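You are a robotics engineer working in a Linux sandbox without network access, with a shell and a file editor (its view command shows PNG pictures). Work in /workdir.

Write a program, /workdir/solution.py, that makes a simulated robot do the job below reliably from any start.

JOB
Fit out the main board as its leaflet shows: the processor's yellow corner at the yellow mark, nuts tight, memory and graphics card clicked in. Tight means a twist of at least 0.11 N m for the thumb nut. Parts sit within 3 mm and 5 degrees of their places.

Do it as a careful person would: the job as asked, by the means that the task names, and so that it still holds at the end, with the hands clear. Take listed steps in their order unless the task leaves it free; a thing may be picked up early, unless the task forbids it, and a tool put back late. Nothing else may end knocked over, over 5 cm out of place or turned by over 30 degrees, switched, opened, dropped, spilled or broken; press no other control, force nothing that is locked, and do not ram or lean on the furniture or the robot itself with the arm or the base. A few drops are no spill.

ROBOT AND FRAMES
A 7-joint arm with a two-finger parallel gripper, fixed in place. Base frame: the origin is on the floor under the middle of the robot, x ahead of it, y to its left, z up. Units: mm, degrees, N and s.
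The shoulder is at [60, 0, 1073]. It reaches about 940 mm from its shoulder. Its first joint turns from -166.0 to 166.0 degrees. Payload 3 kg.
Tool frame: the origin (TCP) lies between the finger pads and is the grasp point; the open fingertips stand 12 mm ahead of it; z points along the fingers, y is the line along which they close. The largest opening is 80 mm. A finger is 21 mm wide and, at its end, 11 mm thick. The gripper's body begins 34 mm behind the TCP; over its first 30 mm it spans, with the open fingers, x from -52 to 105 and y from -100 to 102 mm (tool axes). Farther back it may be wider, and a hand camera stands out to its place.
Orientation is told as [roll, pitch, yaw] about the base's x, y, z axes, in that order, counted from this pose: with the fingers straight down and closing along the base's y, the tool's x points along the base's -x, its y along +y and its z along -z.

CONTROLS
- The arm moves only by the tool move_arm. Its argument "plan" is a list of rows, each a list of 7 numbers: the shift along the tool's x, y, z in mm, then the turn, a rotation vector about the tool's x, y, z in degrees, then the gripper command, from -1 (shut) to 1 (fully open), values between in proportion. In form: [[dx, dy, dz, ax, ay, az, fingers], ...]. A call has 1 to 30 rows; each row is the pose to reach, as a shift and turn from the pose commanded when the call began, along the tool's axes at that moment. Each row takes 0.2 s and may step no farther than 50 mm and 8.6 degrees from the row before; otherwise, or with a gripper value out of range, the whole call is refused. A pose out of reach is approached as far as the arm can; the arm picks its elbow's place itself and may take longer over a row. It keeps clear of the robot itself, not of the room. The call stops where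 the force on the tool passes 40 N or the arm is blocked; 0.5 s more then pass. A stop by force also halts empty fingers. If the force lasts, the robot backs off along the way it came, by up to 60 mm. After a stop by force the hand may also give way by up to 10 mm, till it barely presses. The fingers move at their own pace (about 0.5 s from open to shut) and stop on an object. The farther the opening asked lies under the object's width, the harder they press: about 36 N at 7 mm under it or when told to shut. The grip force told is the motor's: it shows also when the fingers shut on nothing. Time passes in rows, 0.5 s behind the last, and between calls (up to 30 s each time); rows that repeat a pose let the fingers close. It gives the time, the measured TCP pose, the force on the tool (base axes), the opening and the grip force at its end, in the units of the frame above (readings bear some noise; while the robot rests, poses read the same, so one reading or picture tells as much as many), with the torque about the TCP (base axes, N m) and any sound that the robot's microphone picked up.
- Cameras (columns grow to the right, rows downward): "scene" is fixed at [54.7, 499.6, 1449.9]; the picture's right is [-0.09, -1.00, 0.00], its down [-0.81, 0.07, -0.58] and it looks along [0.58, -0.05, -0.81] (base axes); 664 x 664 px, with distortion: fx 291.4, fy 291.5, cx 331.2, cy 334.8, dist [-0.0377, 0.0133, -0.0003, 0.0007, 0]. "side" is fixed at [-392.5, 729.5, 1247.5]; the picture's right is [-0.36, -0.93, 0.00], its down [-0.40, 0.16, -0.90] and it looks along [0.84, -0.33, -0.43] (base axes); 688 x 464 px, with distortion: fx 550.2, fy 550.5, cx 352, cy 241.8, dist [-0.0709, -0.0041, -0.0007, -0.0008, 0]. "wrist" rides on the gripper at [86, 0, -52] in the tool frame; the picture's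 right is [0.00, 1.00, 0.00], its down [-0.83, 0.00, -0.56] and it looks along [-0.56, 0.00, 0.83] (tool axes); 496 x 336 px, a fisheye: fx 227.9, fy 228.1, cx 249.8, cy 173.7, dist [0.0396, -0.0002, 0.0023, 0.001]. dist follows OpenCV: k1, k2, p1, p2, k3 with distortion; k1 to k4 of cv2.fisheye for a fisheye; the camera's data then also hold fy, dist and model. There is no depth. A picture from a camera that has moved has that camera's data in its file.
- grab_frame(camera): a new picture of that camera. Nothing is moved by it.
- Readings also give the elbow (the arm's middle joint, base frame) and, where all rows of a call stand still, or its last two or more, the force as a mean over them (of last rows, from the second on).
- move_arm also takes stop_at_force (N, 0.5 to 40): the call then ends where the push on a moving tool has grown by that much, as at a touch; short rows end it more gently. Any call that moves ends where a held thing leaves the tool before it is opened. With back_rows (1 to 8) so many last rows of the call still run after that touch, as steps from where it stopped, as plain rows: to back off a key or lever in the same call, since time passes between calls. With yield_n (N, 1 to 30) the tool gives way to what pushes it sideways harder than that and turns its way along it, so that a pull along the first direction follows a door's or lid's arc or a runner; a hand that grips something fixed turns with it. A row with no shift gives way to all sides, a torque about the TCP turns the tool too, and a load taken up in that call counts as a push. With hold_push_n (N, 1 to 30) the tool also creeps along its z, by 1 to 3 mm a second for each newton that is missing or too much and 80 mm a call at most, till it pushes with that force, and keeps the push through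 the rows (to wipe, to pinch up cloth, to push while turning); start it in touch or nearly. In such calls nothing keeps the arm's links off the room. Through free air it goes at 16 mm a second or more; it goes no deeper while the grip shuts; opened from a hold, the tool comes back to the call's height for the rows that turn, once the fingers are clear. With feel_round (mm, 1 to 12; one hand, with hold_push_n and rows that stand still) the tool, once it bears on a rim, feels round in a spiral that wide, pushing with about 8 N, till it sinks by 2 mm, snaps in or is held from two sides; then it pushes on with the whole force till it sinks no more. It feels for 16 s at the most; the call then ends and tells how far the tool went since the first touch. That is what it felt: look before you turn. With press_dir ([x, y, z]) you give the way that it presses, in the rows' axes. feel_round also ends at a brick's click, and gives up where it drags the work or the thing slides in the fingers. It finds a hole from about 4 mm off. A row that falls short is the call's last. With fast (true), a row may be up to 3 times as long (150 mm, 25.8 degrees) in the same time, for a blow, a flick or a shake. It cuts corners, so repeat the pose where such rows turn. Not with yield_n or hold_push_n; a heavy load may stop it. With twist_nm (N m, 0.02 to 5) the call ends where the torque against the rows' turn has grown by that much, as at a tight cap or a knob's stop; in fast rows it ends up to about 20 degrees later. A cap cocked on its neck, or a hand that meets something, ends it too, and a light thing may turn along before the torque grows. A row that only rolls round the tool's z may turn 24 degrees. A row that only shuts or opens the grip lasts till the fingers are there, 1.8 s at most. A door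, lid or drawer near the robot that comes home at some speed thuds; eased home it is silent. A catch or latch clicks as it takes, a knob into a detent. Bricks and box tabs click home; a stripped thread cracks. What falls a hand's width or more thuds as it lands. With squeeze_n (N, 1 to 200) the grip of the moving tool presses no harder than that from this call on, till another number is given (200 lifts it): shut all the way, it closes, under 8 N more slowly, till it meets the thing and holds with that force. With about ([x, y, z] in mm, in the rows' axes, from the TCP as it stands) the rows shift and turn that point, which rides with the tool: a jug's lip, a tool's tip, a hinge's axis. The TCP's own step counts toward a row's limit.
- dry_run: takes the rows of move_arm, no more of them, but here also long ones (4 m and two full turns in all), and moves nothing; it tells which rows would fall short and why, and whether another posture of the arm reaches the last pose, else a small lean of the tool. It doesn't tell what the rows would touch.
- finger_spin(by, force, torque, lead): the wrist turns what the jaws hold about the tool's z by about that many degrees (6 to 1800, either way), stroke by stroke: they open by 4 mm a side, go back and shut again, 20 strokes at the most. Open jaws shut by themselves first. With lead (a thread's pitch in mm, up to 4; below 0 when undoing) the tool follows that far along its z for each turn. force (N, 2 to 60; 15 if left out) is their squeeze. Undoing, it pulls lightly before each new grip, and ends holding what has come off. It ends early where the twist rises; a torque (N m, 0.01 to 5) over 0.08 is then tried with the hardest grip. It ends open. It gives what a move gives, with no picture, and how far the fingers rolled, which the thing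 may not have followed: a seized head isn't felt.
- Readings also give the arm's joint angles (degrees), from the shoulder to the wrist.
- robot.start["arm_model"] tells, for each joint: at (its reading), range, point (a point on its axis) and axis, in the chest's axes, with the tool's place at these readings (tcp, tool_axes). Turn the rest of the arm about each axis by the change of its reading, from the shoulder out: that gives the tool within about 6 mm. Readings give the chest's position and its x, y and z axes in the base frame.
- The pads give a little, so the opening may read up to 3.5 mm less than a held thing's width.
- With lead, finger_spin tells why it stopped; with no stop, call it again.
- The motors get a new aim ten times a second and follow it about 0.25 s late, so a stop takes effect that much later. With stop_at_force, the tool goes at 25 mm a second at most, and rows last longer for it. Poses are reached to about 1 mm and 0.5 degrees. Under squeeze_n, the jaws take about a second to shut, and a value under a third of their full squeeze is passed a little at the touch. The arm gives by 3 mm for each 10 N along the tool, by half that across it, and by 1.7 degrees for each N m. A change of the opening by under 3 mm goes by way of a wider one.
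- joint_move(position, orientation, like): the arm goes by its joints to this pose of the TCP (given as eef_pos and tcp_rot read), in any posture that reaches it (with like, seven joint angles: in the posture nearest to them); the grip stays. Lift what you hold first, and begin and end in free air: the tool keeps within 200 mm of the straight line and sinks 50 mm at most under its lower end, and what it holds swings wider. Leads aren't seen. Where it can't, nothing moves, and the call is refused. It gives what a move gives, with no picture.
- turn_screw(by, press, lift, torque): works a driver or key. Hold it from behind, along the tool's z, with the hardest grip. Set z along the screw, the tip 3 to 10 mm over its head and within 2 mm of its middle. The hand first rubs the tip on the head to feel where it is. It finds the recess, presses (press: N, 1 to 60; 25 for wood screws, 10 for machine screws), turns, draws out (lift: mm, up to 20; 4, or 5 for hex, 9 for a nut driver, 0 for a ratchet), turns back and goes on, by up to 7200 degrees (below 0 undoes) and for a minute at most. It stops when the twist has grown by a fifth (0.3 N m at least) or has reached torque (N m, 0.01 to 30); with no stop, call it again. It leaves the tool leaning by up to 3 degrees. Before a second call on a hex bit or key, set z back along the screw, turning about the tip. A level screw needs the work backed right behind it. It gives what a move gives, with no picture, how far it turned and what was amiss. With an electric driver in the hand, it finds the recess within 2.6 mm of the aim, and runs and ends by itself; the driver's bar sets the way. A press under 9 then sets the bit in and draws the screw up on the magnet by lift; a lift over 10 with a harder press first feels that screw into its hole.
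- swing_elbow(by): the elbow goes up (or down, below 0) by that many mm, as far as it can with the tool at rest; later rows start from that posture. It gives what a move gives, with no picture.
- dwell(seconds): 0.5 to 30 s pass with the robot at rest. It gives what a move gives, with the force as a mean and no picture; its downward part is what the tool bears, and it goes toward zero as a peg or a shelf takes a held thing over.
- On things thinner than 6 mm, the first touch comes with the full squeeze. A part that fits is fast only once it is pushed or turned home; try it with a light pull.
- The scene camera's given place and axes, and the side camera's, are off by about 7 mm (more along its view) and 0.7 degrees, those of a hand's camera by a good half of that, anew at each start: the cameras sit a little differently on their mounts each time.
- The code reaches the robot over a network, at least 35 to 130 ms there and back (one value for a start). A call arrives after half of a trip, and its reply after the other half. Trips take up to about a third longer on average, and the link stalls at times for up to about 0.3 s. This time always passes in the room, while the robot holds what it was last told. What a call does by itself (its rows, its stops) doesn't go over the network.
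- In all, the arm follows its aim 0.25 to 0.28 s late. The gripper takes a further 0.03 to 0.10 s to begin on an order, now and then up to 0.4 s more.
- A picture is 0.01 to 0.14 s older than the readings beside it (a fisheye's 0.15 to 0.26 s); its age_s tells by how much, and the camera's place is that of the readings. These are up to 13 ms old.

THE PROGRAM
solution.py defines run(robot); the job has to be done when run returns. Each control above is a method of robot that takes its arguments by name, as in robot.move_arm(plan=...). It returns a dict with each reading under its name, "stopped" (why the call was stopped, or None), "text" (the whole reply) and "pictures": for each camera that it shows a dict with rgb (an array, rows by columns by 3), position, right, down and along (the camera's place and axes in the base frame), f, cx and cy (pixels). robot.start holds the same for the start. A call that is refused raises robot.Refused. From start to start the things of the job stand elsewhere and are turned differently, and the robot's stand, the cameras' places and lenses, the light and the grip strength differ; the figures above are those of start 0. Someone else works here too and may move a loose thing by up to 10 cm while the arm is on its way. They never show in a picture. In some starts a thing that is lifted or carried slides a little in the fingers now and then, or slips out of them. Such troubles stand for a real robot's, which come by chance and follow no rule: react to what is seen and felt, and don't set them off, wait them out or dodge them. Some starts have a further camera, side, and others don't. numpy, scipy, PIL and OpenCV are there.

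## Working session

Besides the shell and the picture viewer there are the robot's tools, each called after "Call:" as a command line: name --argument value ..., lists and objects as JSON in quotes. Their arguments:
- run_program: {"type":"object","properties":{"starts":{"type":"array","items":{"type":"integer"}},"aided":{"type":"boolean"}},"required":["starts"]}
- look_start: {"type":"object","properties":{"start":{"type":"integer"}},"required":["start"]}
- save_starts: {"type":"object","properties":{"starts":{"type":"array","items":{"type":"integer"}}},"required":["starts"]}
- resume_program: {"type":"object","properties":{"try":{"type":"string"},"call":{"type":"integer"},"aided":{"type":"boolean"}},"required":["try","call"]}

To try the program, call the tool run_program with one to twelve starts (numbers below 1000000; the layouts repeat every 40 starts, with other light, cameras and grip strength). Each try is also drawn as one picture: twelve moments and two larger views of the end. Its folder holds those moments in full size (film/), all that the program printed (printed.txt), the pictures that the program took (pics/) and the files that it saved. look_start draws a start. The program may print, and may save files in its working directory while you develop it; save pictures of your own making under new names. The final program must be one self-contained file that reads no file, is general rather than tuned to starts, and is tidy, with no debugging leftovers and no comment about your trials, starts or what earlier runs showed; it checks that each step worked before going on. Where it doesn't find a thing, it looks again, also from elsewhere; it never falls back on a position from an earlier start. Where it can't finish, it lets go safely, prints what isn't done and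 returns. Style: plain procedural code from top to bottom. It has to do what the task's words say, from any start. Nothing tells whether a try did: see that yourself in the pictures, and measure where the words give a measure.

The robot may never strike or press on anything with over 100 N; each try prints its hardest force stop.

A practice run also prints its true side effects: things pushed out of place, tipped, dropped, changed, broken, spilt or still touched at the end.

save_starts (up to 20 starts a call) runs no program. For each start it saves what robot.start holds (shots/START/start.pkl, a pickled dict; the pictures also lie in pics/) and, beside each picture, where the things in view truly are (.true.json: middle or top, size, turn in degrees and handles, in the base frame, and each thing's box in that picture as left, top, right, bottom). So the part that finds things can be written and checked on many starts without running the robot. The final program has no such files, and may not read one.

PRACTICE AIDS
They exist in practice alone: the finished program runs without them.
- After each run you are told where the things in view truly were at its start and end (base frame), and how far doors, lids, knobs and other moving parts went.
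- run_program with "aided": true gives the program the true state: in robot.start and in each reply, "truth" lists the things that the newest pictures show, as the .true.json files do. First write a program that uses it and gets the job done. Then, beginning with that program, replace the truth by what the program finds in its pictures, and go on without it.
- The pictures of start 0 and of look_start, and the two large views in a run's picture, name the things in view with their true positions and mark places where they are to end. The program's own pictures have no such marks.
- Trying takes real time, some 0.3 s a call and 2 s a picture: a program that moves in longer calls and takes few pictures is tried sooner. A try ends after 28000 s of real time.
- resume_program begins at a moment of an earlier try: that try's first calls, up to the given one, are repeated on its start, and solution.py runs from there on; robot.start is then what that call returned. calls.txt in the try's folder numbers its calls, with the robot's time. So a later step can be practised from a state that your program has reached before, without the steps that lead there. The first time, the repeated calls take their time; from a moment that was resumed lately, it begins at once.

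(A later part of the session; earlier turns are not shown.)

```bash
cd /workdir; cat src/10_geometry.py src/20_vision.py
```

```text
import cv2
import numpy as np
from scipy.spatial.transform import Rotation

UP = np.array([0.0, 0.0, 1.0])
DOWNWARD = np.diag([-1.0, 1.0, -1.0, 1.0])  # the tool with tcp_rot = [0, 0, 0]


# ---------------------------------------------------------------- frames (4 x 4 matrices, mm and degrees)

def frame(at=(0, 0, 0), turn=(0, 0, 0)):
    """A frame from a place and a rotation vector."""
    result = np.eye(4)
    result[:3, :3] = Rotation.from_rotvec(np.array(turn, float), degrees=True).as_matrix()
    result[:3, 3] = at
    return result


def shift(x=0.0, y=0.0, z=0.0):
    return frame((x, y, z))


def spin(x=0.0, y=0.0, z=0.0):
    return frame(turn=(x, y, z))


def inverse(pose):
    return np.linalg.inv(pose)


def carry(pose, points):
    """Points given in a frame, told in the frame's parent."""
    return np.asarray(points, float) @ pose[:3, :3].T + pose[:3, 3]


def turn_of(pose):
    return Rotation.from_matrix(pose[:3, :3]).as_rotvec(degrees=True)


def yaw_of(pose):
    return np.degrees(np.arctan2(-pose[0, 1], pose[1, 1]))


def tilt_of(pose):
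    return np.degrees(np.arccos(np.clip(pose[2, 2], -1, 1)))


def wrap(angle):
    return (angle + 180.0) % 360.0 - 180.0


def unit(vectors):
    vectors = np.asarray(vectors, float)
    return vectors / np.maximum(np.linalg.norm(vectors, axis=-1, keepdims=True), 1e-9)


def gap(first, second):
    """Distance and angle between two frames."""
    step = inverse(first) @ second
    return np.linalg.norm(step[:3, 3]), np.linalg.norm(turn_of(step))


# ---------------------------------------------------------------- pictures

GAMMA = 2.2


def make_view(picture, tool=None, width=80.0):
    """A picture with its lens and its frame; a wrist picture also keeps the tool's frame and the opening."""
    told = np.eye(4)
    told[:3, :3] = Rotation.from_matrix(np.array([picture[k] for k in ("right", "down", "along")]).T).as_matrix()
    told[:3, 3] = picture["position"]
    image = cv2.GaussianBlur(np.asarray(picture["rgb"], np.float32) ** GAMMA, (0, 0), 0.5) ** (1 / GAMMA)
    return {"image": image, "told": told, "tool": tool, "width": width,
            "focus": np.array([picture["f"], picture.get("fy", picture["f"])]),
            "middle": np.array([picture["cx"], picture["cy"]]),
            "dist": np.array(picture.get("dist", np.zeros(5)), float), "fisheye": picture.get("model") == "fisheye"}


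def by_hue(view):
    """The view by its yellowness alone; in it, brass looks the same in light and shade."""
    image = view["image"]
    yellow = image[..., :2].min(2)
    return dict(view, image=130 * np.dstack([yellow, yellow, image[..., 2]]) / (image.mean(2, keepdims=True) + 15))


def camera_of(view):
    return view["told"] if view["tool"] is None else view["tool"] @ state["mount"]


def to_pixels(view, local):
    """Pixels of points given in the camera's frame."""
    k = view["dist"]
    if view["fisheye"]:
        radius = np.maximum(np.hypot(local[..., 0], local[..., 1]), 1e-9)
        angle = np.arctan2(radius, local[..., 2])
        a2 = angle ** 2
        flat = local[..., :2] * (angle * (1 + a2 * (k[0] + a2 * (k[1] + a2 * (k[2] + a2 * k[3])))) / radius)[..., None]
    else:
        x, y = np.moveaxis(local[..., :2] / np.maximum(local[..., 2:], 1e-3), -1, 0)
        r2 = np.minimum(x * x + y * y, 4.0)
        gain = 1 + r2 * (k[0] + r2 * (k[1] + r2 * k[4]))
        flat = np.stack([x * gain + 2 * k[2] * x * y + k[3] * (r2 + 2 * x * x),
                         y * gain + 2 * k[3] * x * y + k[2] * (r2 + 2 * y * y)], -1)
    return flat * view["focus"] + view["middle"]


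def project(view, points):
    return to_pixels(view, carry(inverse(camera_of(view)), points))


def colours_at(view, pixels):
    flat = pixels.reshape(-1, 2).astype(np.float32)
    padded = np.resize(flat, (len(flat) // 1000 + 1, 1000, 2))
    colours = cv2.remap(view["image"], padded, None, cv2.INTER_LINEAR, borderMode=cv2.BORDER_REPLICATE)
    return colours.reshape(-1, 3)[:len(flat)].reshape(*pixels.shape[:-1], 3)


def hidden_by(eye, points, boxes):
    """Which points lie behind one of the boxes (low and high corners), seen from the eye."""
    rays = points - eye
    rays = np.where(np.abs(rays) < 1e-9, 1e-9, rays)
    hidden = np.zeros(points.shape[:-1], bool)
    for low, high in boxes:
        near, far = (np.array(low) - eye) / rays, (np.array(high) - eye) / rays
        enter, leave = np.minimum(near, far).max(-1), np.maximum(near, far).min(-1)
        hidden |= (enter < leave) & (enter < 1) & (leave > 0)
    return hidden


def finger_boxes(width, margin=0.0):
    """The fingers in the tool frame, at this opening."""
    boxes = []
    for inner, outer, top, tip in ((0, 12, -11, 12), (4, 20, -22, -8), (10, 27, -36, -18)):
        for side in (-1, 1):
            low, high = sorted((side * (width / 2 + inner), side * (width / 2 + outer)))
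            boxes.append((np.array([-10.5, low, top]) - margin, np.array([10.5, high, tip]) + margin))
    return boxes


def in_sight(view, points):
    """Which points fall inside the picture and are neither behind the hand nor behind the view's screens."""
    camera = camera_of(view)
    local = carry(inverse(camera), points)
    pixels = to_pixels(view, local)
    size = np.array(view["image"].shape[1::-1])
    seen = (local[..., 2] > 5) & (pixels > 3).all(-1) & (pixels < size - 4).all(-1)
    if view["tool"] is not None:
        to_tool = inverse(view["tool"])
        seen &= np.linalg.norm(pixels - view["middle"], axis=-1) < 0.49 * size[0]
        boxes = finger_boxes(view["width"], 1.5) + [((-26, -102, -105), (26, 102, -32))]
        seen &= ~hidden_by(carry(to_tool, camera[:3, 3]), carry(to_tool, points), boxes)
    for pose, boxes in view.get("screens", ()):
        seen &= ~hidden_by(carry(inverse(pose), camera[:3, 3]), carry(inverse(pose), points), boxes)
    return seen


# ---------------------------------------------------------------- outlines, and fitting them to pictures
# An outline is a table with a row for each edge point: its place, the edge's direction, the direction
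# into the face, the face's normal, and the mix of red, green and blue that is higher inside than outside.

def edge(start, end, normal, mix, step=2.0, margin=0.8):
    """A straight edge with its face on the left, seen against the normal."""
    start, end = np.array(start, float), np.array(end, float)
    length = np.linalg.norm(end - start)
    along = (end - start) / length
    count = max(1, round((length - 2 * margin) / step))
    places = start + np.outer(margin + (np.arange(count) + 0.5) / count * (length - 2 * margin), along)
    return np.c_[places, np.tile(np.r_[along, np.cross(normal, along), normal, mix], (count, 1))]


def chain(corners, z, mix, steps, margin=0.8):
    """Edges of a level face, from corner to corner counterclockwise."""
    return np.vstack([edge((*a, z), (*b, z), UP, mix, step, margin) for a, b, step in zip(corners, corners[1:], steps)])


def polygon(corners, z, mix, step=2.0):
    return chain([*corners, corners[0]], z, mix, [step] * len(corners))


def rectangle(x0, x1, y0, y1, z, mix, step=2.0):
    return polygon([(x0, y0), (x1, y0), (x1, y1), (x0, y1)], z, mix, step)


def disc(x, y, z, radius, mix, count=12):
    angle = np.arange(count) * 2 * np.pi / count
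    out = np.c_[np.cos(angle), np.sin(angle), np.zeros(count)]
    return np.c_[out * radius + (x, y, z), np.cross(UP, out), -out, np.tile(np.r_[UP, mix], (count, 1))]


def box_contour(eye, low, high, mix, step=3.0):
    """The edges that bound a box as the eye sees it."""
    low, high = np.array(low, float), np.array(high, float)
    middle, half, axes = (low + high) / 2, (high - low) / 2, np.eye(3)
    rows = []
    for normal in (*axes, *-axes):
        for side in (*axes, *-axes):
            if normal @ side == 0 and (eye - middle) @ normal > half @ abs(normal) \
                    and (eye - middle) @ side <= half @ abs(side):
                along = np.cross(normal, side)
                part = edge(middle + half * (normal + side - along), middle + half * (normal + side + along),
                            normal, mix, step)
                sight = unit(eye - part[:, :3])
                part[:, 6:9], part[:, 9:12] = unit(np.cross(sight, along)), sight
                rows.append(part)
    return np.vstack(rows)


def drum_contour(eye, radius, bottom, top, mix, count=16):
    """The edges that bound an upright cylinder as the eye sees it."""
    rims = [disc(0, 0, z, radius, mix, count) for z in (bottom, top)]
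    facing = ((rims[0][:, :2] - eye[:2]) * rims[0][:, 6:8]).sum(1) > 0
    rows = [rims[0][facing != (eye[2] < bottom)], rims[1][facing != (eye[2] > top)]]
    if not facing.any():
        rows = [rims[int(eye[2] > top)]]
    else:
        swing = np.degrees(np.arccos(min(radius / np.hypot(*eye[:2]), 1)))
        for side in (-1, 1):
            out = carry(spin(z=side * swing), unit(eye * (1, 1, 0)))
            rows.append(edge(radius * out + bottom * UP, radius * out + top * UP, np.cross(out, UP), mix))
            rows[-1][:, 6:9] = -out
    rows = np.vstack(rows)
    rows[:, 9:12] = unit(eye - rows[:, :3])
    inward = unit(np.cross(rows[:, 9:12], rows[:, 3:6]))
    rows[:, 6:9] = inward * np.sign((inward * ((bottom + top) / 2 * UP - rows[:, :3])).sum(1, keepdims=True))
    return rows


def behind_drum(eye, points, radius, bottom, top):
    """Which points have an upright cylinder on their line of sight, before or behind them."""
    line = points[:, None] + np.linspace(-40, 40, 161)[:, None] * unit(eye - points)[:, None]
    return ((np.hypot(line[..., 0], line[..., 1]) < radius) & (line[..., 2] > bottom) & (line[..., 2] < top)).any(1)


def placed(pose, outline):
    """An outline moved by a frame."""
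    turned = (outline[:, 3:12].reshape(-1, 3, 3) @ pose[:3, :3].T).reshape(-1, 9)
    return np.c_[carry(pose, outline[:, :3]), turned, outline[:, 12:]]


def half_light(view, pixels, along, across):
    """Edge pixels moved across their edges to where the light is half the one side's and half the other's."""
    for _ in range(2):
        line = pixels[:, None] + np.linspace(-2.2, 2.2, 9)[:, None] * across[:, None]
        light = sum(colours_at(view, line + k * along[:, None]) ** GAMMA for k in (-0.7, 0.7))
        light -= light[:, :1]
        blend = np.clip((light * light[:, -1:]).sum(2) / ((light[:, -1:] ** 2).sum(2) + 1), 0, 1)
        pixels = pixels + np.clip(2.2 - 0.55 * (blend.sum(1, keepdims=True) - 0.5), -0.8, 0.8) * across
    return pixels


def match_edges(view, outline, pose, reach):
    """For each edge point in sight: the nearest fitting edge in the picture, within reach pixels."""
    eye = carry(inverse(pose), camera_of(view)[:3, 3])
    rows = outline(eye) if callable(outline) else outline
    rows = rows[(unit(eye - rows[:, :3]) * rows[:, 9:12]).sum(1) > 0.12]
    rows = rows[in_sight(view, carry(pose, rows[:, :3]))]
    pixels, ahead, inside = (project(view, carry(pose, rows[:, :3] + d))
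                             for d in (0, 0.2 * rows[:, 3:6], 0.2 * rows[:, 6:9]))
    along = unit(ahead - pixels)
    across = along[:, ::-1] * (1, -1)
    across *= np.sign((across * (inside - pixels)).sum(1, keepdims=True))
    steps = np.arange(-reach - 1, reach + 1.01, 0.5)
    line = pixels[:, None] + steps[:, None] * across[:, None]
    colours = sum(colours_at(view, line + k * along[:, None]) for k in (-0.7, 0.7)) / 2
    level = (colours * rows[:, None, 12:15]).sum(2)
    rise = level[:, 3:] - level[:, :-3]
    steps = (steps[3:] + steps[:-3]) / 2
    left, peak, right = rise[:, :-2], rise[:, 1:-1], rise[:, 2:]
    merit = np.where((peak >= left) & (peak > right), peak, 0) * np.exp(-0.5 * (steps[1:-1] / reach) ** 2)
    best = np.arange(len(rows)), merit.argmax(1)
    left, peak, right = left[best], peak[best], right[best]
    offset = steps[1:-1][best[1]] + 0.25 * (right - left) / np.maximum(2 * peak - left - right, 1e-3)
    weight = np.clip((peak / (colours.mean((1, 2)) + 30) - 0.025) / 0.08, 0, 1) * (merit[best] > 0)
    goal = half_light(view.get("plain", view), pixels + np.clip(offset, -reach, reach)[:, None] * across, along, across)
    return {"rows": rows, "across": across, "goal": goal, "weight": weight}


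def misses(views, matches, pose, mount):
    """How many pixels each edge point lies off its match."""
    return np.concatenate([
        ((to_pixels(view, carry(inverse(view["tool"] @ mount) @ pose, match["rows"][:, :3])) - match["goal"])
         * match["across"]).sum(1) for view, match in zip(views, matches)])


def fit(outline, guess, views, slack, reaches=(6, 4, 3, 2, 2), mount_slack=(0,) * 6, axes=None, least=0):
    """Moves the outline from the guess till it lies on the wrist pictures' edges.

    slack tells how far the guess may be off along and about the axes; mount_slack does so for the camera's
    mount, which is then corrected too. Returns the pose and the share of the edge points in sight (counted as
    no fewer than least) that were found.
    """
    pivot = shift(*guess[:3, 3]) if axes is None else axes
    spread = np.array([*slack, *mount_slack], float)
    free = np.flatnonzero(spread)
    values, mount = np.zeros(12), state["mount"]

    def frames(v):
        return pivot @ frame(v[:3], v[3:6]) @ inverse(pivot) @ guess, mount @ frame(v[6:9], v[9:])

    for reach in reaches:
        matches = [match_edges(view, outline, frames(values)[0], reach) for view in views]
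        weight = np.concatenate([match["weight"] for match in matches])
        if len(weight) < 6:
            return guess, 0.0
        miss = misses(views, matches, *frames(values))
        slope = np.array([misses(views, matches, *frames(values + 0.01 * np.eye(12)[i])) - miss
                          for i in free]).T / 0.01
        step, prior = np.zeros(len(free)), 1 / spread[free] ** 2
        for scale in reach * np.array([0.6, 0.4, 0.25, 0.2, 0.2]):
            trust = weight / (1 + ((miss + slope @ step) / scale) ** 2) ** 2
            step = -np.linalg.solve(slope.T @ (slope * trust[:, None]) + np.diag(prior),
                                    slope.T @ (trust * miss) + prior * values[free])
        values[free] += step
        pose, state["mount"] = frames(values)
    return pose, float(weight @ np.exp(-0.5 * ((miss + slope @ step) / 0.7) ** 2)) / max(len(weight), least)


def search(outline, middle, span, step, turns, view, probe, keep=5):
    """Of the turns on a level grid round a place: the poses at which the outline best parts inside from outside."""
    offsets = np.arange(-span, span + 0.01, step)
    places = np.array([(x, y, 0) for x in offsets for y in offsets]) + middle
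    camera, merits, drawn_for = camera_of(view), [], np.zeros(3)
    for turn in turns:
        eye = carry(inverse(turn), camera[:3, 3] - middle)
        if unit(eye) @ unit(drawn_for) < 0.985:
            rows, drawn_for = outline(eye) if callable(outline) else outline, eye
            rows = rows[np.linspace(0, len(rows) - 1, min(len(rows), 110)).astype(int)]
        probes = carry(turn, rows[:, :3] + probe * np.array([1, -1])[:, None, None] * rows[:, 6:9])
        local = (probes @ camera[:3, :3])[:, None] + carry(inverse(camera), places)[:, None]
        inside, outside = colours_at(view, to_pixels(view, local.astype(np.float32)))
        contrast = ((inside - outside) * rows[:, 12:15]).sum(2) / ((inside + outside).mean(2) / 2 + 30)
        merits.append(np.clip(contrast / 0.2, -0.5, 1).mean(1))
    chosen = []
    for index in np.argsort(-np.concatenate(merits))[:300]:
        pose = shift(*places[index % len(places)]) @ turns[index // len(places)]
        if len(chosen) < keep and all(np.greater(gap(pose, other), (2.5 * probe, 12)).any() for other in chosen):
            chosen.append(pose)
    return chosen


def yawed(yaws, pose=np.eye(4)):
    return [spin(z=yaw) @ pose for yaw in yaws]


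def best_fit(outline, guesses, views, slack, **options):
    return max((fit(outline, guess, views, slack, **options) for guess in guesses), key=lambda found: found[1])


def plan_picture(view, middle, span, step):
    """The level plane round a place as the view shows it: the grid's points and their colours, black if unseen."""
    offsets = np.arange(-span, span + 0.01, step)
    points = np.stack([*np.meshgrid(offsets, offsets, indexing="ij"), np.zeros((len(offsets),) * 2)], -1) + middle
    return points, colours_at(view, project(view, points)) * in_sight(view, points)[..., None]


def tint(colours, mix):
    """How strongly the colours hold a mix, whatever their brightness."""
    return colours @ np.array(mix, np.float32) / (colours.mean(-1) + 15)


def patches(view, middle, span, mix, least, size, count=3):
    """Middles of the patches, about size mm wide, whose tint passes the least; the plainest first."""
    step = max(size / 12, span / 200)
    points, colours = plan_picture(view, middle, span, step)
    mask = np.clip((tint(colours, mix) - least) / 0.1 + 0.5, 0, 1).astype(np.float32)
    inner, outer = (cv2.GaussianBlur(mask, (0, 0), k * size / step, borderType=cv2.BORDER_CONSTANT)
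                    for k in (0.33, 0.8))
    fill, found = inner - 0.8 * outer, []
    while len(found) < count and fill.max() > 0.08:
        found.append(points[np.unravel_index(fill.argmax(), fill.shape)])
        fill[np.linalg.norm(points - found[-1], axis=-1) < size] = 0
    return found
```

```bash
cd /workdir; cat src/30_models.py src/35_room.py
```

```text
# ---------------------------------------------------------------- the things' shapes (mm)

BRIGHT, DARK = (0.4, 0.3, 0.3), (-0.4, -0.3, -0.3)
NOT_GREEN, GREEN = (1, 0, 0), (-0.7, 1, -0.3)
YELLOW, RED, BLUE, PINK = (0.6, 0.4, -1), (1, -0.7, -0.3), (-1, 0.3, 0.7), (0.9, -1.5, 0.6)
GOLD, BRASS, SILVER = (0.35, 0.2, -1), (0.08, 0.92, -1), (-0.2, 0.4, 0.8)

TABLE_Z = 740.0


def block_of(x, y, half_x, half_y, bottom, top):
    """A box as its low and high corners."""
    return np.array([x - half_x, y - half_y, bottom], float), np.array([x + half_x, y + half_y, top], float)


# Main board: origin in the middle of its green face, x toward the port block, y toward the graphics slot.
BOARD_Z = TABLE_Z + 27.4
STUDS = [(-39, -63), (39, 15), (39, -63), (-39, 15)]
SLOTS_X = (-69, 69)
LOOKALIKES = {"memory stick": [(x, -92.4, 11) for x in SLOTS_X],  # the red latches; the yellow mark and the gold rings
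              "processor": [(-28.5, -52.6, 0), *[(x, y, 2) for x in (-96, 96) for y in (-96, 96)]]}


def board_outline():
    guide = np.vstack([edge((23.55, 12, 5.9), (23.55, 23.55, 5.9), UP, NOT_GREEN),
                       edge((23.55, 23.55, 5.9), (12, 23.55, 5.9), UP, NOT_GREEN),
                       edge((20.3, 20.3, 5.9), (20.3, 12, 5.9), UP, BRIGHT),
                       edge((12, 20.3, 5.9), (20.3, 20.3, 5.9), UP, BRIGHT)])
    return np.vstack([
        polygon([(-35.1, -49.5), (-25.3, -58.9), (-25.3, -49.5)], 0.2, YELLOW),
        disc(0, 36, 3.9, 9.6, NOT_GREEN, 24),
        rectangle(-36.9, 60.9, 61.4, 70.5, 10.45, NOT_GREEN, 4),
        rectangle(-50, 50, -89.35, -86.75, 10.8, BRIGHT, 8),
        *[placed(shift(0, -24) @ spin(z=yaw), guide) for yaw in (0, 90, 180, 270)],
        *[disc(x, -80.9, 5.45, 2.5, BRIGHT, 6) for x in range(-27, 28, 9)],
        *[disc(x, y, 10.75, 5.3, NOT_GREEN) for x, y in STUDS],
        *[disc(x, y, 1.75, 2.3, YELLOW, 6) for x in (-96, 96) for y in (-96, 96)],
        *[rectangle(x - 4.3, x + 4.3, -96.85, -87.95, 13.1, RED) for x in SLOTS_X],
        *[rectangle(x - 4.3, x + 4.3, 39.9, 48.85, 13.1, NOT_GREEN) for x in SLOTS_X]])


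BOARD = board_outline()
BOARD_BOXES = [block_of(0, 0, 112.5, 112.5, -27, -0.5), block_of(95.5, -29, 8.5, 59, 0, 19.5),
               block_of(-94.5, -42.5, 5.5, 26.5, 0, 12), block_of(0, -92.5, 50, 5.5, 0, 10),
               block_of(10, 91, 60, 5.5, 0, 11.7), block_of(12, 66, 48, 4, 0, 9.5),
               block_of(0, -81, 30, 3, 0, 5.5), block_of(0, 36, 8, 8, 0, 4), block_of(0, -24, 20, 20, 0, 3),
               *[block_of(x, y - 24, 4, 4, 0, 6) for x in (-20, 20) for y in (-20, 20)],
               *[block_of(x, -24, 4, 72, 0, 8) for x in SLOTS_X],
               *[block_of(x, y, 4.3, 4.5, 0, 13) for x in SLOTS_X for y in (-92.4, 44.4)],
               *[block_of(x, y, half, half, 0, top) for x, y in STUDS for half, top in ((4.5, 11), (1.5, 23))]]

# Parts holder: origin in the middle of its pink face, y away from the robot.
HOLDER_Z = TABLE_Z + 9
HOLDER = np.vstack([placed(spin(z=yaw), edge((15 - half, -other, 0), (half - 15, -other, 0), UP, PINK, 6))
                    for yaw, half, other in ((0, 122.4, 160), (90, 160, 122.4), (180, 122.4, 160), (270, 160, 122.4))])
PEDESTAL = (59.3, -120.3)
HOLDER_BOXES = [block_of(0, 0, 122.5, 160, -9, 0), block_of(*PEDESTAL, 15, 15, 0, 9), block_of(45, 0, 20, 20, 0, 6),
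                *[block_of(x, -128, 2, 2, 0, 8) for x in (7, -30, -67, -104)],
                *[block_of(x, y, 10.5, 8.5, 0, 15) for x in (-97.5, -47.5) for y in (-51, 39)],
                *[block_of(x, y, 10, 4, 0, 30) for x in (-52, 50) for y in (94, 141)],
                block_of(0, 121.5, 72, 11.5, 0, 11)]
CARD_HOME = (1, 117.8, 56.4)


# The parts have their origins in their middles, and their axes as they lie on the board.

PROCESSOR = np.vstack([polygon([(-18.2, -18.2), (-3.3, -18.2), (-18.2, -3.3)], 2.6, YELLOW, 1.5),
                       rectangle(-19.3, 19.3, -19.3, 19.3, 2.0, SILVER, 3)])


def cooler_outline(eye):
    arm = np.vstack([disc(55.2, 0, -6.55, 2.65, DARK, 8), np.roll(disc(55.2, 0, -6.55, 7.45, SILVER, 14), 3, 0)[:7],
                     edge((38, -7.45, -6.55), (55, -7.45, -6.55), UP, SILVER, 3),
                     edge((55, 7.45, -6.55), (38, 7.45, -6.55), UP, SILVER, 3)])
    arms = np.vstack([placed(spin(z=yaw), arm) for yaw in (45, 135, 225, 315)])
    side = np.vstack([edge((22.05, -16, 9.5), (22.05, 16, 9.5), UP, BLUE, 4), disc(17.5, 17.5, 9.9, 1.7, NOT_GREEN, 6)])
    return np.vstack([arms[~hidden_by(eye, arms[:, :3], [block_of(0, 0, 25, 25, -6, 9)])],
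                      *[placed(spin(z=yaw), side) for yaw in (0, 90, 180, 270)],
                      *[disc(x, 0, 12.3, 8.15, NOT_GREEN, 20) for x in (-10.5, 10.5)],
                      *[disc(x, 0, 12.3, 2.65, DARK, 8) for x in (-10.5, 10.5)]])


def nut_outline(eye):
    head, neck = drum_contour(eye, 7.9, 1.1, 13, GOLD, 24), drum_contour(eye, 5.05, -12.8, 1.1, GOLD)
    return np.vstack([head[~behind_drum(eye, head[:, :3], 5.5, -13, -1)],
                      neck[~behind_drum(eye, neck[:, :3], 8.5, 0.5, 13)]])


def stick_face(side):
    """A frame in a memory stick: x along it, y toward its top, z out of the face on that side."""
    return spin(y=90 * side) @ spin(z=90 * side)


def memory_outline(eye):
    side = 1 if eye[0] > 0 else -1
    cap = box_contour(eye, (-3.48, -61.1, 15.2), (3.48, -42.1, 20.5), RED, 1.2)
    cap[cap[:, 2] < 15.3, 0] = 3.48 * side
    if abs(unit(eye)[0]) < 0.62 and eye[2] > 0:
        top = chain([(3.47, -42), (3.47, 61.1), (-3.47, 61.1), (-3.47, -42)], 20.5, SILVER, (4, 1, 4))
        return np.vstack([cap, top])
    bar = box_contour(eye, (-3.48, -42, 15.2), (3.48, 61.1, 20.5), SILVER, 6)
    face = np.vstack([chain([(-61.2, 9), (-61.2, -13.6), (61.2, -13.6), (61.2, 9)], 3.4, BRIGHT, (4, 7, 4)),
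                      chain([(-66.2, -16.5), (-66.2, -20.1), (66.2, -20.1), (66.2, -16.5)], 0.65, GOLD, (2, 7, 2))])
    return np.vstack([cap[::2], bar[bar[:, 2] > 17], placed(stick_face(side), face)])


def card_outline(eye):
    stripes = [polygon([(x, -30), (x + 5.5, -30), (x + 25.55, 33.1), (x + 20.05, 33.1)], 0, BLUE, 7)
               for x in (-71.3, -61.35, -51.4)]
    plate = np.vstack([*stripes, rectangle(-84.15, 79.9, -43, 45.95, 0, BRIGHT, 10)])
    rows = [placed(shift(y=-18.4) @ spin(x=90), plate)]
    for x, top, left, right in ((-66.3, 5.1, -5.2, 1.7), (-59.6, 5.1, 1.7, -2), (-47.1, 5.7, 2.8, -3.5),
                                (-37.85, 5.7, 3.1, -4.5), (-18.6, 5.7, 3.1, 2.5)):  # the stems of the maker's name
        stem = [(x + 1.1, right), (x + 1.1, top), (x - 1.1, top), (x - 1.1, left)]
        rows += [chain(stem, 50.05, BRIGHT, (2, 2, 2), 0.4),
                 chain([(x - 1.1, -5.2), (x + 1.1, -5.2)], 50.05, BRIGHT, (2,))]
    rim = chain([(80, 15.35), (-84.1, 15.35), (-84.1, -15.35), (80, -15.35)], 46.8, DARK, (6.5, 4, 6.5))
    rim[:, 9:12] = unit(eye - rim[:, :3])
    rim[:, 6:9] = unit(np.cross(rim[:, 9:12], rim[:, 3:6]))
    rim[:, :3] -= 3 * rim[:, 6:9]  # the cover's edges are rounded
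    rows.append(rim[rim[:, 8] < 0.05])
    if eye[0] > 75:  # the bracket's top
        rows.append(chain([(84.7, 18.2), (83.25, 18.2), (83.25, -18.2), (84.7, -18.2)], 56.7, BRIGHT, (2, 2.5, 2), 0.4))
    if eye[0] > 88:  # its ports
        rows += [placed(shift(84.55) @ spin(y=90), rectangle(z, z + 16, -12.55, -6.3, 0, DARK, 4))
                 for z in (-32.5, -7.9)]
    return np.vstack(rows)


def tipped(angle, height, yaw_step):
    return [(frame(turn=angle * np.array(axis)), height, yaw_step)
            for axis in ((1, 0, 0), (-1, 0, 0), (0, 1, 0), (0, -1, 0))]


# For each part: its outline, how many of its points must be in sight, and its boxes; the coloured spot that gives it
# away (place, mix, least tint, size); the ways it rests (turn, height of its middle, step between the yaws tried) and
# how far such a pose may be off; the ways it may lie after a fall; and the places that the holder has for it.
PARTS = {
    "processor": {
        "outline": PROCESSOR, "points": 35, "boxes": [block_of(0, 0, 20, 20, -2, 2)],
        "spot": ((-13.2, -13.2, 2.6), GOLD, 0.14, 10), "rests": [(spin(), 7, 6)], "slack": (5, 5, 5, 1, 1, 5),
        "falls": [(spin(), 16, 6), *tipped(18, 9, 6)], "homes": [(*PEDESTAL, 11)]},
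    "water block": {
        "outline": cooler_outline, "points": 80,
        "boxes": [block_of(0, 0, 25, 25, -12, 10),
                  *[block_of(x * k, y * k, 7, 7, -9, -7) for x in (-1, 1) for y in (-1, 1) for k in (30, 39)]],
        "spot": ((0, 0, 10), BLUE, 0.12, 44), "rests": [(spin(), 16, 6)], "slack": (6, 6, 6, 6, 6, 6),
        "falls": [(spin(), 30, 6), *tipped(18, 24, 6)], "homes": [(45, 0, 18)]},
    "thumb nut": {
        "outline": nut_outline, "points": 16,
        "boxes": [block_of(0, 0, 7, 7, 1, 13), block_of(0, 0, 4.5, 4.5, -13, 1)],
        "spot": ((0, 0, 3), BRASS, 0.42, 20),
        "rests": [(spin(), 13, 360), (spin(x=180), 13, 360), (spin(x=90), 8, 20)], "slack": (4, 4, 0.5, 0.5, 0.5, 10),
        "falls": [(spin(x=tilt), height, 20) for tilt, height in ((30, 14), (65, 12), (90, 16), (115, 11))],
        "homes": []},
    "memory stick": {
        "outline": memory_outline, "points": 45, "boxes": [block_of(0, 0, 3.3, 66.5, -20.5, 20.5)],
        "spot": ((0, -51.7, 18), PINK, 0.54, 9), "rests": [(spin(), 20.5, 2)], "slack": (4, 4, 0.7, 0.3, 0.3, 4),
        "falls": [(spin(), 32, 3), (spin(y=180), 20.5, 3),
                  *[(spin(x=pitch) @ spin(y=side * tilt), height, 3) for side in (-1, 1)
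                    for pitch, tilt, height in ((0, 90, 4), (0, 90, 19), (0, 60, 13), (0, 30, 20), (0, 130, 16),
                                                (13, 85, 17), (-13, 85, 17))]],
        "homes": [(-47.5, -5, 20.5), (-97.5, -5, 20.5)]},
    "graphics card": {
        "outline": card_outline, "points": 80,
        "boxes": [block_of(0, 0, 85, 18.5, -45, 50), block_of(84, 0, 1, 18.5, 50, 57),
                  block_of(0, -14, 45, 1, -56, -45)],
        "spot": ((-47, -18.5, 4), BLUE, 0.12, 34), "rests": [(spin(), 56, 4)], "slack": (8, 8, 2, 2, 1, 5),
        "falls": [(spin(x=-tilt), height, 4) for tilt, height in
                  ((0, 66), (-25, 57), (20, 51), (45, 46), (60, 39), (75, 30), (90, 18.5))],
        "homes": [CARD_HOME]},
}
FALLEN_SLACK = (8, 8, 8, 12, 12, 8)

# The leaflet's steps: each part and its place on the board.
STEPS = [("processor", shift(0, -24, 5.4)),
         ("water block", shift(0, -24, 19.4)),
         *[("thumb nut", shift(x, y, 25.9)) for x, y in STUDS],
         *[("memory stick", shift(x, -24, 22.9)) for x in SLOTS_X],
         ("graphics card", shift(12, 80, 58.5))]


# ---------------------------------------------------------------- keeping clear of things

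def box_points(boxes, step):
    """Points that fill the boxes."""
    grids = [np.meshgrid(*[np.linspace(a, b, int(np.ceil((b - a) / step)) + 1) for a, b in zip(low, high)])
             for low, high in boxes]
    return np.vstack([np.stack(grid, -1).reshape(-1, 3) for grid in grids])


HAND_BOXES = [block_of(0, 0, 26, 102, -46, -34), block_of(0, 0, 32, 102, -110, -46), block_of(0, 0, 50, 50, -220, -110),
              block_of(70, 0, 44, 15, -90, -42), block_of(-41, 0, 11, 15, -90, -44), block_of(-39, 0, 7, 65, -95, -55)]
HAND_POINTS = box_points(HAND_BOXES, 14)


def hand_points(opening):
    """Points of the hand in the tool frame."""
    return np.vstack([HAND_POINTS, box_points(finger_boxes(opening), 6)])


def moving_points():
    """Points of the hand as it is now, and of what it holds."""
    held, points = state["held"], hand_points(state["width"])
    return np.vstack([points, carry(held["pose"], box_points(PARTS[held["kind"]]["boxes"], 10))]) if held else points


def fitted_things():
    return [(state["board"] @ place, PARTS[kind]["boxes"]) for kind, place in state["fitted"]]


def loose_things(parts):
    return [(part["pose"], PARTS[part["kind"]]["boxes"]) for part in parts]


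def obstacles(but=None):
    """The known things as frames with their boxes."""
    things = [(np.eye(4), [block_of(0, 0, 2000, 2000, TABLE_Z - 200, TABLE_Z)])]
    things += [(state[name], boxes) for name, boxes in (("board", BOARD_BOXES), ("holder", HOLDER_BOXES))
               if name in state]
    return things + loose_things(part for part in state["loose"] if part is not but) + fitted_things()


def clearance(points, things):
    """The least distance from the points to the things, up to 30 mm."""
    least = 30.0
    for pose, boxes in things:
        local = carry(inverse(pose), points)
        low, high = np.min([box[0] for box in boxes], 0) - least, np.max([box[1] for box in boxes], 0) + least
        local = local[((local > low) & (local < high)).all(1)]
        for low, high in boxes if len(local) else ():
            beyond = np.maximum(low - local, local - high)
            least = min(least, (np.linalg.norm(np.maximum(beyond, 0), axis=1) + np.minimum(beyond.max(1), 0)).min())
    return least


def room_along(poses, points, things):
    return clearance(np.vstack([carry(pose, points) for pose in poses]), things)


def lies_on(name, half_x, half_y, place):
    return (np.abs(carry(inverse(state[name]), place)[:2]) < (half_x, half_y)).all()


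def on_holder(place):
    return lies_on("holder", 122.5, 160, place)


def on_board(place):
    return lies_on("board", 112.5, 112.5, place)


def ground_under(place):
    """The height of the face that a thing at this place would rest on."""
    if on_board(place):
        return BOARD_Z
    spot = carry(inverse(state["holder"]), place)[:2]
    tops = [high[2] for low, high in HOLDER_BOXES[:3] if (spot > low[:2]).all() and (spot < high[:2]).all()]
    return HOLDER_Z + max(tops) if tops else TABLE_Z
```

```bash
cd /workdir; cat src/40_motion.py src/50_find.py
```

```text
# ---------------------------------------------------------------- moving the arm

SHOULDER = np.array([60.0, 0.0, 1073.0])
STRETCH = 704.0  # farthest place of the wrist from the shoulder that is used
CLEAR_Z = 830.0  # low things that the job does not use end under this height
CARRY_Z = 803.0  # and those next to the holder under this

state = {}


class Trouble(Exception):
    """A step did not work, and may be tried again."""


class Impasse(Exception):
    """The job cannot go on."""


def note(reply):
    """Keeps a reply's readings."""
    pose = np.eye(4)
    pose[:3, :3] = Rotation.from_euler("xyz", reply["tcp_rot"], degrees=True).as_matrix() @ DOWNWARD[:3, :3]
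    pose[:3, 3] = reply["eef_pos"]
    state.update(reply=reply, tool=pose, width=reply["width"])
    if "snap" in str(reply.get("heard")) or "click" in str(reply.get("heard")):
        state["clicked"] = True
    return reply


def begin(robot):
    note(robot.start)
    told = make_view(robot.start["pictures"]["wrist"])["told"]
    state.update(robot=robot, aim=state["tool"], opening=state["width"], mount=inverse(state["tool"]) @ told,
                 loose=[], fitted=[], met=[], empty=[], held=None, placed=None, surveyed=False, clicked=False,
                 drawn=np.eye(4))


def send(poses, **options):
    """One call of move_arm through these poses. Tells whether it ran to its end."""
    steps = [inverse(state["aim"]) @ pose for pose in poses]
    fingers = float(np.clip(state["opening"] / 40 - 1, -1, 1))
    plan = [[*map(float, step[:3, 3]), *map(float, turn_of(step)), fingers] for step in steps]
    reply = note(state["robot"].move_arm(plan=plan, **options))
    ended = reply["stopped"] is None and "out of reach" not in reply["text"]
    resting = len(poses) > 1 and np.allclose(poses[-1], poses[-2])
    adrift = "hold_push_n" in options or (resting and gap(poses[-1], state["tool"])[0] > 3.5)  # a push shifts the aim
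    debug("   adrift", D(inverse(state["tool"]) @ poses[-1]), options, only=adrift and ended)
    state["aim"] = poses[-1] if ended and not adrift else state["tool"]
    return ended


def bearing(place):
    """The direction from the shoulder to a place."""
    return np.degrees(np.arctan2(place[1] - SHOULDER[1], place[0] - SHOULDER[0]))


def wrist_roll(pose):
    """The last joint's angle at a pose, about; of the two ways round, the one nearer the joint's middle."""
    return wrap(bearing(pose[:3, 3]) - yaw_of(pose) + 45) - 45


def wrist_bend(pose):
    """The last joint but one's angle at a pose, about."""
    flange = carry(pose, (0, 0, -207)) - SHOULDER
    lean = np.arctan2(pose[:3, 2] @ unit(flange * (1, 1, 0)), -pose[2, 2])
    out, up = np.hypot(*flange[:2]) - 88 * np.cos(lean), flange[2] - 88 * np.sin(lean)
    span, upper_arm, forearm = np.hypot(out, up), 326.6, 392.8
    fold = np.arccos(np.clip((forearm ** 2 + span ** 2 - upper_arm ** 2) / (2 * forearm * span), -1, 1))
    return 78 + np.degrees(np.arctan2(up, out) - fold - lean)


def overreach(pose):
    """By how much a tool pose lies beyond the arm's stretch; below 0 within it."""
    flange = carry(pose, (0, 0, -207)) - SHOULDER
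    along = flange @ pose[:3, 2]
    return np.hypot(along, np.linalg.norm(flange - along * pose[:3, 2]) - 88) - STRETCH


def path(start, goal, step):
    """Poses on the straight way between two poses, rolling the way that the wrist allows."""
    roll = wrap(yaw_of(goal) - yaw_of(start))
    expected = state["reply"]["joint angles"][6] + wrap(bearing(goal[:3, 3]) - bearing(start[:3, 3])) - roll
    if abs(roll) > 25:
        roll += 360 * round((expected - wrist_roll(goal)) / 360)
    lean = turn_of(inverse(spin(z=roll) @ start) @ goal)
    way = goal[:3, 3] - start[:3, 3]
    count = max(1, int(np.ceil(max(np.linalg.norm(way) / step, (abs(roll) + np.linalg.norm(lean)) / 8.3) - 0.01)))
    poses = []
    for share in np.arange(1, count + 1) / count:
        poses.append(spin(z=roll * share) @ start @ frame(turn=lean * share))
        poses[-1][:3, 3] = start[:3, 3] + way * share
    return poses


def follow(poses, **options):
    """Takes the tool through the poses. Tells whether it got to the last."""
    rows = [row for before, pose in zip([state["aim"], *poses], poses) for row in path(before, pose, 48)]
    return all(send(rows[first:first + 24], **options) for first in range(0, len(rows), 24))


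def move(goal, step=45.0, rest=0, **options):
    return follow(path(state["aim"], goal, step) + [goal] * rest, **options)


def go(goal, **options):
    """A move through free air."""
    if not move(goal, **options):
        raise Trouble("the arm was stopped on its way")


def raised(pose, height):
    return shift(z=height) @ pose


def withdrawn(tool, distance):
    """The tool drawn back from a grip: upward, or along its fingers if one of them stands over the other."""
    return tool @ shift(z=-distance) if abs(tool[2, 1]) > 0.2 else raised(tool, distance)


def at_height(pose, z):
    return raised(pose, z - pose[2, 3])


def within_reach(pose):
    """The pose, drawn level toward the shoulder as far as the arm's stretch asks."""
    while overreach(pose) > 0:
        pose = shift(*(2 * unit((SHOULDER - pose[:3, 3]) * (1, 1, 0)))) @ pose
    return pose


def too_low(pose, points):
    """By how much the hand, or what it carries between holder and board, is lower than is safe among unknown things."""
    floor = CLEAR_Z if state["surveyed"] else CLEAR_Z + 50
    lowest = carry(pose, points)[:, 2].min() + (CLEAR_Z - CARRY_Z if state["held"] else 0)
    return floor - min(lowest, carry(pose, HAND_POINTS)[:, 2].min())


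def travel(goal, rest=2):
    """Up, across above the things on the way, and down to the goal."""
    start, points, things = state["aim"], moving_points(), obstacles()
    for rise in range(0, 200, 10):
        ends = [raised(pose, max(too_low(pose, points) + rise, 0)) for pose in (start, goal)]
        across = [within_reach(pose) for pose in path(*ends, 28)[:-1]] + ends[1:]
        if room_along(across, points, things) > 14:
            break
    if not follow(path(start, ends[0], 30) + across + path(ends[1], goal, 30) + [goal] * rest):
        raise Trouble("the arm was stopped on its way")


def settle(goal, within=0.4):
    """Brings the tool exactly to a nearby pose: small strokes work the joints' friction off."""
    for _ in range(5):
        if not follow(path(state["aim"], goal, 5) + [raised(goal, 0.2 * (row % 2)) for row in range(1, 7)]):
            raise Trouble("the arm was stopped on its way")
        error = state["tool"][:3, 3] - goal[:3, 3]
        turn_error = turn_of(inverse(goal) @ state["tool"])
        if np.linalg.norm(error * (1, 1, 0.6)) < within and np.linalg.norm(turn_error) < within:
            return
        state["aim"] = shift(*(0.6 * error)) @ state["aim"] @ frame(turn=0.6 * turn_error)


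def downward():
    """The way down in the axes of the tool."""
    return list(map(float, -state["aim"][2, :3]))


def push_down(force, rows, **options):
    send([state["aim"]] * rows, hold_push_n=force, press_dir=downward(), **options)


def set_fingers(opening, squeeze=200):
    """Opens or shuts the fingers to so many mm."""
    state["opening"] = opening
    send([state["aim"]] * 2, squeeze_n=squeeze)


def snap():
    """A wrist picture; the tool must have come to rest."""
    picture = state["robot"].grab_frame(camera="wrist")["pictures"]["wrist"]
    return make_view(picture, state["tool"], state["width"])


def viewpoint(target, distance, yaw, dip):
    """The tool pose at which the camera looks at a target along a yaw, dip degrees below level."""
    camera_dip = np.degrees(np.arcsin(state["mount"][2, 2]))
    pose = spin(z=yaw) @ spin(y=dip - camera_dip) @ DOWNWARD
    pose[:3, 3] = np.array(target) - carry(pose @ state["mount"], (0, 0, distance))
    return pose


def look(target, distance, yaw, dip):
    """Goes to a viewpoint, no lower than is safe, and takes a picture."""
    pose, points, things = within_reach(viewpoint(target, distance, yaw, dip)), moving_points(), obstacles()
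    while too_low(pose, points) > 0 or clearance(carry(pose, points), things) < 15:
        pose = within_reach(raised(pose, 5))
    travel(pose)
    return snap()


# ---------------------------------------------------------------- finding the things

SURE, CLEAR = 0.63, 0.72  # a part counts as found, and as known beyond doubt, if so much of its outline shows
FARTHEST = 950.0  # things are looked for up to so far from the shoulder


def rough_places(name, mix, least, size, z):
    """Where a large coloured thing may lie: where it was last seen, by the fixed camera, by sweeping the hand's."""
    if name in state:
        yield state[name][:3, 3]
    middle = np.array([SHOULDER[0] + 300, 0, z])
    scene = make_view(state["robot"].grab_frame(camera="scene")["pictures"]["scene"])
    near = [place for place in patches(scene, middle, 950, mix, least, size)
            if 250 < np.linalg.norm((place - SHOULDER)[:2]) < FARTHEST]
    yield from near[:2]
    for yaw in (45, 0, 90, -45):
        spot = carry(shift(*SHOULDER[:2]) @ spin(z=yaw), (620, 0, z))
        yield from patches(look(spot, 400, yaw, 75), spot, 350, mix, least, size, 1)


def board_in_sight(eye):
    """The board's outline, less what the fitted parts and the held one hide."""
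    things = fitted_things()
    if state["held"]:
        things.append((state["tool"] @ state["held"]["pose"], PARTS[state["held"]["kind"]]["boxes"]))
    rows = BOARD
    for pose, boxes in things:
        to_part = inverse(pose) @ state["board"]
        rows = rows[~hidden_by(carry(to_part, eye), carry(to_part, rows[:, :3]), boxes)]
    return rows


def spot_board(view, near):
    """The board's pose in one picture, and the share of its outline that shows there."""
    found = None, 0.0
    for place in patches(view, near, 230, GREEN, 0.15, 170, 1):
        for span, step in ((24, 4), (65, 5)):
            if found[1] < 0.5:
                guesses = search(BOARD, place, span, step, yawed(range(0, 360, 3)), view, 2.5)
                found = best_fit(board_in_sight, guesses, [view], (8, 8, 8, 0, 0, 5))
    return found


def find_board():
    """Finds the main board from above."""
    for place in rough_places("board", GREEN, 0.15, 170, BOARD_Z):
        for yaw in (0, 40):
            view = look(place, 290, bearing(place) + yaw, 80)
            pose, share = spot_board(view, place)
            if share > 0.4:
                return pose, view
    raise Trouble("the main board was not found")


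def calibrate():
    """Finds the board and, by seeing it from all sides, the camera's true place on the hand."""
    told = state["mount"]
    for _ in range(3):
        board, view = find_board()
        views = [view] + [look(board[:3, 3], distance, bearing(board[:3, 3]) + yaw, dip)
                          for yaw, distance, dip in ((-70, 200, 58), (0, 220, 40), (75, 200, 62), (150, 200, 72))]
        board, _ = fit(BOARD, board, views, (8, 8, 8, 0, 0, 2), (14, 11, 8, 6, 4, 3, 2, 2), (5, 5, 5, 1, 1, 1))
        debug("calibrated", P(board), state["mount"][:3, 3])
        if min(fit(BOARD, board, [view], (0.2, 0.2, 0.2, 0, 0, 0), (2,))[1] for view in views) > 0.45:
            state["board"] = board
            return
        state["mount"] = told
    raise Trouble("the camera could not be calibrated on the main board")


def see_board(view):
    """Brings the board's pose up to date from a picture. Tells whether it lay about where it was before."""
    board, share = fit(board_in_sight, state["board"], [view], (3, 3, 0.1, 0, 0, 1), (8, 5, 3, 2, 2))
    debug("board", D(inverse(state["board"]) @ board), round(share, 2))
    if share > 0.4:
        state["board"] = board
    return share > 0.4


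def check_board():
    """Looks at the board from above, and searches for it if it has been moved."""
    place = state["board"][:3, 3]
    if not see_board(look(place, 240, bearing(place), 70)):
        state["board"] = at_height(find_board()[0], place[2])
        place = state["board"][:3, 3]
        if not see_board(look(place, 220, bearing(place) + 60, 65)):
            raise Trouble("the main board was not found")


def find_holder():
    """Finds the parts holder from above; returns the picture."""
    for place in rough_places("holder", PINK, 0.2, 240, HOLDER_Z):
        for turn in (0, -50):
            view = look(place, 330, bearing(place) + turn, 75)
            for middle in patches(view, place, 250, PINK, 0.2, 240, 1):
                guesses = search(HOLDER, middle, 126, 6, yawed(bearing(middle) + np.arange(-150, -61, 2)), view, 4)
                guesses += [state["holder"]] if "holder" in state else []
                holder, share = best_fit(HOLDER, guesses, [view], (8, 8, 0.1, 0, 0, 4))
                debug("holder", P(holder), round(share, 2))
                if share > 0.41:
                    state["holder"] = holder
                    return view
    raise Trouble("the parts holder was not found")


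def plainest(kind, views, place):
    """The views in the form that best shows a loose part at this place, with the fitted parts as screens."""
    if kind == "thumb nut":  # against the dark board, only the plain light tells exactly where its edges are
        views = [dict(by_hue(view), plain=view) if on_board(place) else by_hue(view) for view in views]
    return [dict(view, screens=fitted_things()) for view in views]


def resting_guesses(kind, rests, view, patch):
    """Likely poses of a part that rests in one of these ways with its coloured spot on the line of sight to a patch."""
    spot, _, _, size = PARTS[kind]["spot"]
    eye = camera_of(view)[:3, 3]
    levels = [BOARD_Z, *(HOLDER_Z + high[2] for _, high in HOLDER_BOXES[1:3]), HOLDER_Z, TABLE_Z]
    guesses = []
    for turn, height, yaw_step in rests:
        rise = height + carry(turn, spot)[2]
        places = [eye + (patch - eye) * (z + rise - eye[2]) / (patch[2] - eye[2]) for z in levels]
        place = min(places, key=lambda place: abs(ground_under(place) + rise - place[2]))
        turns = yawed(range(0, 360, yaw_step), turn @ shift(*-np.array(spot)))
        guesses += search(PARTS[kind]["outline"], place, max(0.4 * size, 4), max(size / 10, 2), turns, view, 1.5,
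                          1 if len(rests) > 1 else 2)
    return guesses


def loose_fit(kind, guess, views, slack):
    """A loose part fitted to the views. Its share counts less if it has fallen, and where it would sink into things."""
    fallen = slack == FALLEN_SLACK
    reaches = (9, 7, 5, 3, 2, 2) if fallen else (7, 5, 3, 2, 2)
    pose, share = fit(PARTS[kind]["outline"], guess, views, slack, reaches, least=PARTS[kind]["points"])
    if any(other == kind and gap(state["board"] @ place, pose)[0] < 15 for other, place in state["fitted"]):
        share = 0.0
    if fallen:
        sunk = -clearance(carry(pose, box_points(PARTS[kind]["boxes"], 8)), obstacles()[:3] + fitted_things())
        share -= 0.05 + 0.015 * max(sunk - 2, 0)
    return {"kind": kind, "pose": pose, "share": share, "slack": slack}


def clearest(parts):
    return max(parts, key=lambda part: part["share"])


def sighting(kind, views, patch):
    """The part whose coloured spot shows at a patch of the last view: at rest as usual, or else fallen."""
    model, views = PARTS[kind], plainest(kind, views, patch)
    found = [loose_fit(kind, guess, views, model["slack"])
             for guess in resting_guesses(kind, model["rests"], views[-1], patch)]
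    if clearest(found)["share"] < CLEAR:
        for guess in resting_guesses(kind, model["falls"], views[-1], patch):
            found.append(loose_fit(kind, guess, views[-1:], FALLEN_SLACK))
        if len(views) > 1:  # one view tells their distance poorly
            fallen = sorted((part for part in found if part["slack"] == FALLEN_SLACK), key=lambda part: -part["share"])
            found = [part for part in found if part["slack"] != FALLEN_SLACK]
            for part in fallen[:4]:
                sight = unit(part["pose"][:3, 3] - camera_of(views[-1])[:3, 3])
                found += [loose_fit(kind, shift(*(k * sight)) @ part["pose"], views, FALLEN_SLACK) for k in (-9, 0, 9)]
    return clearest(found)


def hints(kind, view, middle, span):
    """Places where a part's coloured spot may show: on the holder's places for it, then on patches of its colour."""
    spot, mix, least, size = PARTS[kind]["spot"]
    for home in PARTS[kind]["homes"]:
        place = carry(state["holder"] @ shift(*home), [spot])
        if np.linalg.norm(place - middle) < span and in_sight(view, place).all():
            yield place[0]
    found = patches(plainest(kind, [view], middle)[0], middle, span, mix, least, size, 16)
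    found = [patch for patch in found if np.linalg.norm((patch - SHOULDER)[:2]) < FARTHEST]
    yield from [patch for patch in found if not explained(kind, view, patch)][:wanted(kind) + 4]


def explained(kind, view, patch):
    """Tells whether a patch shows a fitted part, a thing of like colour, or a place that has been found empty."""
    eye, spot = camera_of(view)[:3, 3], PARTS[kind]["spot"][0]
    places = [carry(state["board"] @ place, spot) for other, place in state["fitted"] if other == kind]
    places += [carry(state["board"], place) for place in LOOKALIKES.get(kind, ())]
    places += [place for other, place in state["empty"] if other == kind]
    if kind == "processor":
        places += [part["pose"][:3, 3] for part in state["loose"]
                   if part["kind"] == "thumb nut" and part["share"] > CLEAR]
    return any(np.linalg.norm(np.cross(place - eye, unit(patch - eye))) < 9 for place in places)


def remember(kind, view, patch):
    """Notes the loose part that shows at a patch, unless it is known better."""
    seen = sighting(kind, [view], patch)
    same = [part for part in state["loose"] if part["kind"] == kind and gap(part["pose"], seen["pose"])[0] < 14]
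    if seen["share"] > 0.47 and not same:
        state["loose"].append(seen)
    elif same and seen["share"] > same[0]["share"]:
        same[0].update(seen)


def expect(kind, pose):
    """Notes a loose part where it has been left."""
    state["loose"].append({"kind": kind, "pose": pose, "share": 1.0, "slack": FALLEN_SLACK})


def forget(part):
    state["loose"] = [other for other in state["loose"] if other is not part]


def wanted(kind):
    """How many parts of a kind are still to be fitted."""
    return sum(other == kind for other, _ in STEPS) - sum(other == kind for other, _ in state["fitted"])


def missing(kind):
    """Tells whether fewer parts of a kind have been seen clearly than are still to be fitted."""
    return sum(part["kind"] == kind and part["share"] > SURE for part in state["loose"]) < wanted(kind)


def survey(needed=PARTS, first=(), aside=0):
    """Looks over the given places, the holder and its surroundings, till the needed kinds of parts are found."""
    state["loose"] = []
    view = find_holder()
    middle = carry(state["holder"], (0, 0, 20))
    spots = [(-90, -80, 40), (40, -60, -50), (-120, 40, -40), (150, 100, 30), (200, -120, 0), (-250, -100, 0),
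             (0, 200, 0), (400, 0, 0)]
    spots = [(place, 0) for place in first] + [(carry(state["holder"], (x, y, 20)), turn) for x, y, turn in spots]
    spots += [(state["board"][:3, 3], turn) for turn in (-60, 60, 150)]
    for index, (place, turn) in enumerate([*spots, (None, 0)]):
        for kind in filter(missing, reversed(PARTS)):
            for patch in hints(kind, view, middle, 270):
                remember(kind, view, patch)
                if not missing(kind):
                    break
        if place is None or (index > 0 and not any(map(missing, needed))):
            break
        middle = place
        view = look(middle, 230, bearing(middle) + turn + aside, 66)
    ranked = sorted(state["loose"], key=lambda part: -part["share"])
    debug("survey", *["\n   %s %s %.2f" % (p["kind"], P(p["pose"]), p["share"]) for p in ranked])
    state["loose"] = [part for kind in PARTS for part in [p for p in ranked if p["kind"] == kind][:wanted(kind)]]
    state["surveyed"] = True


def loose_parts(kind):
    """The loose parts of a kind; if none is known, they are searched for from several sides."""
    for aside in (0, 80, -80, None):
        parts = [part for part in state["loose"] if part["kind"] == kind]
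        if parts:
            return parts
        if aside is not None:
            survey([kind], aside=aside)
    raise Impasse(f"no {kind} was found")
```

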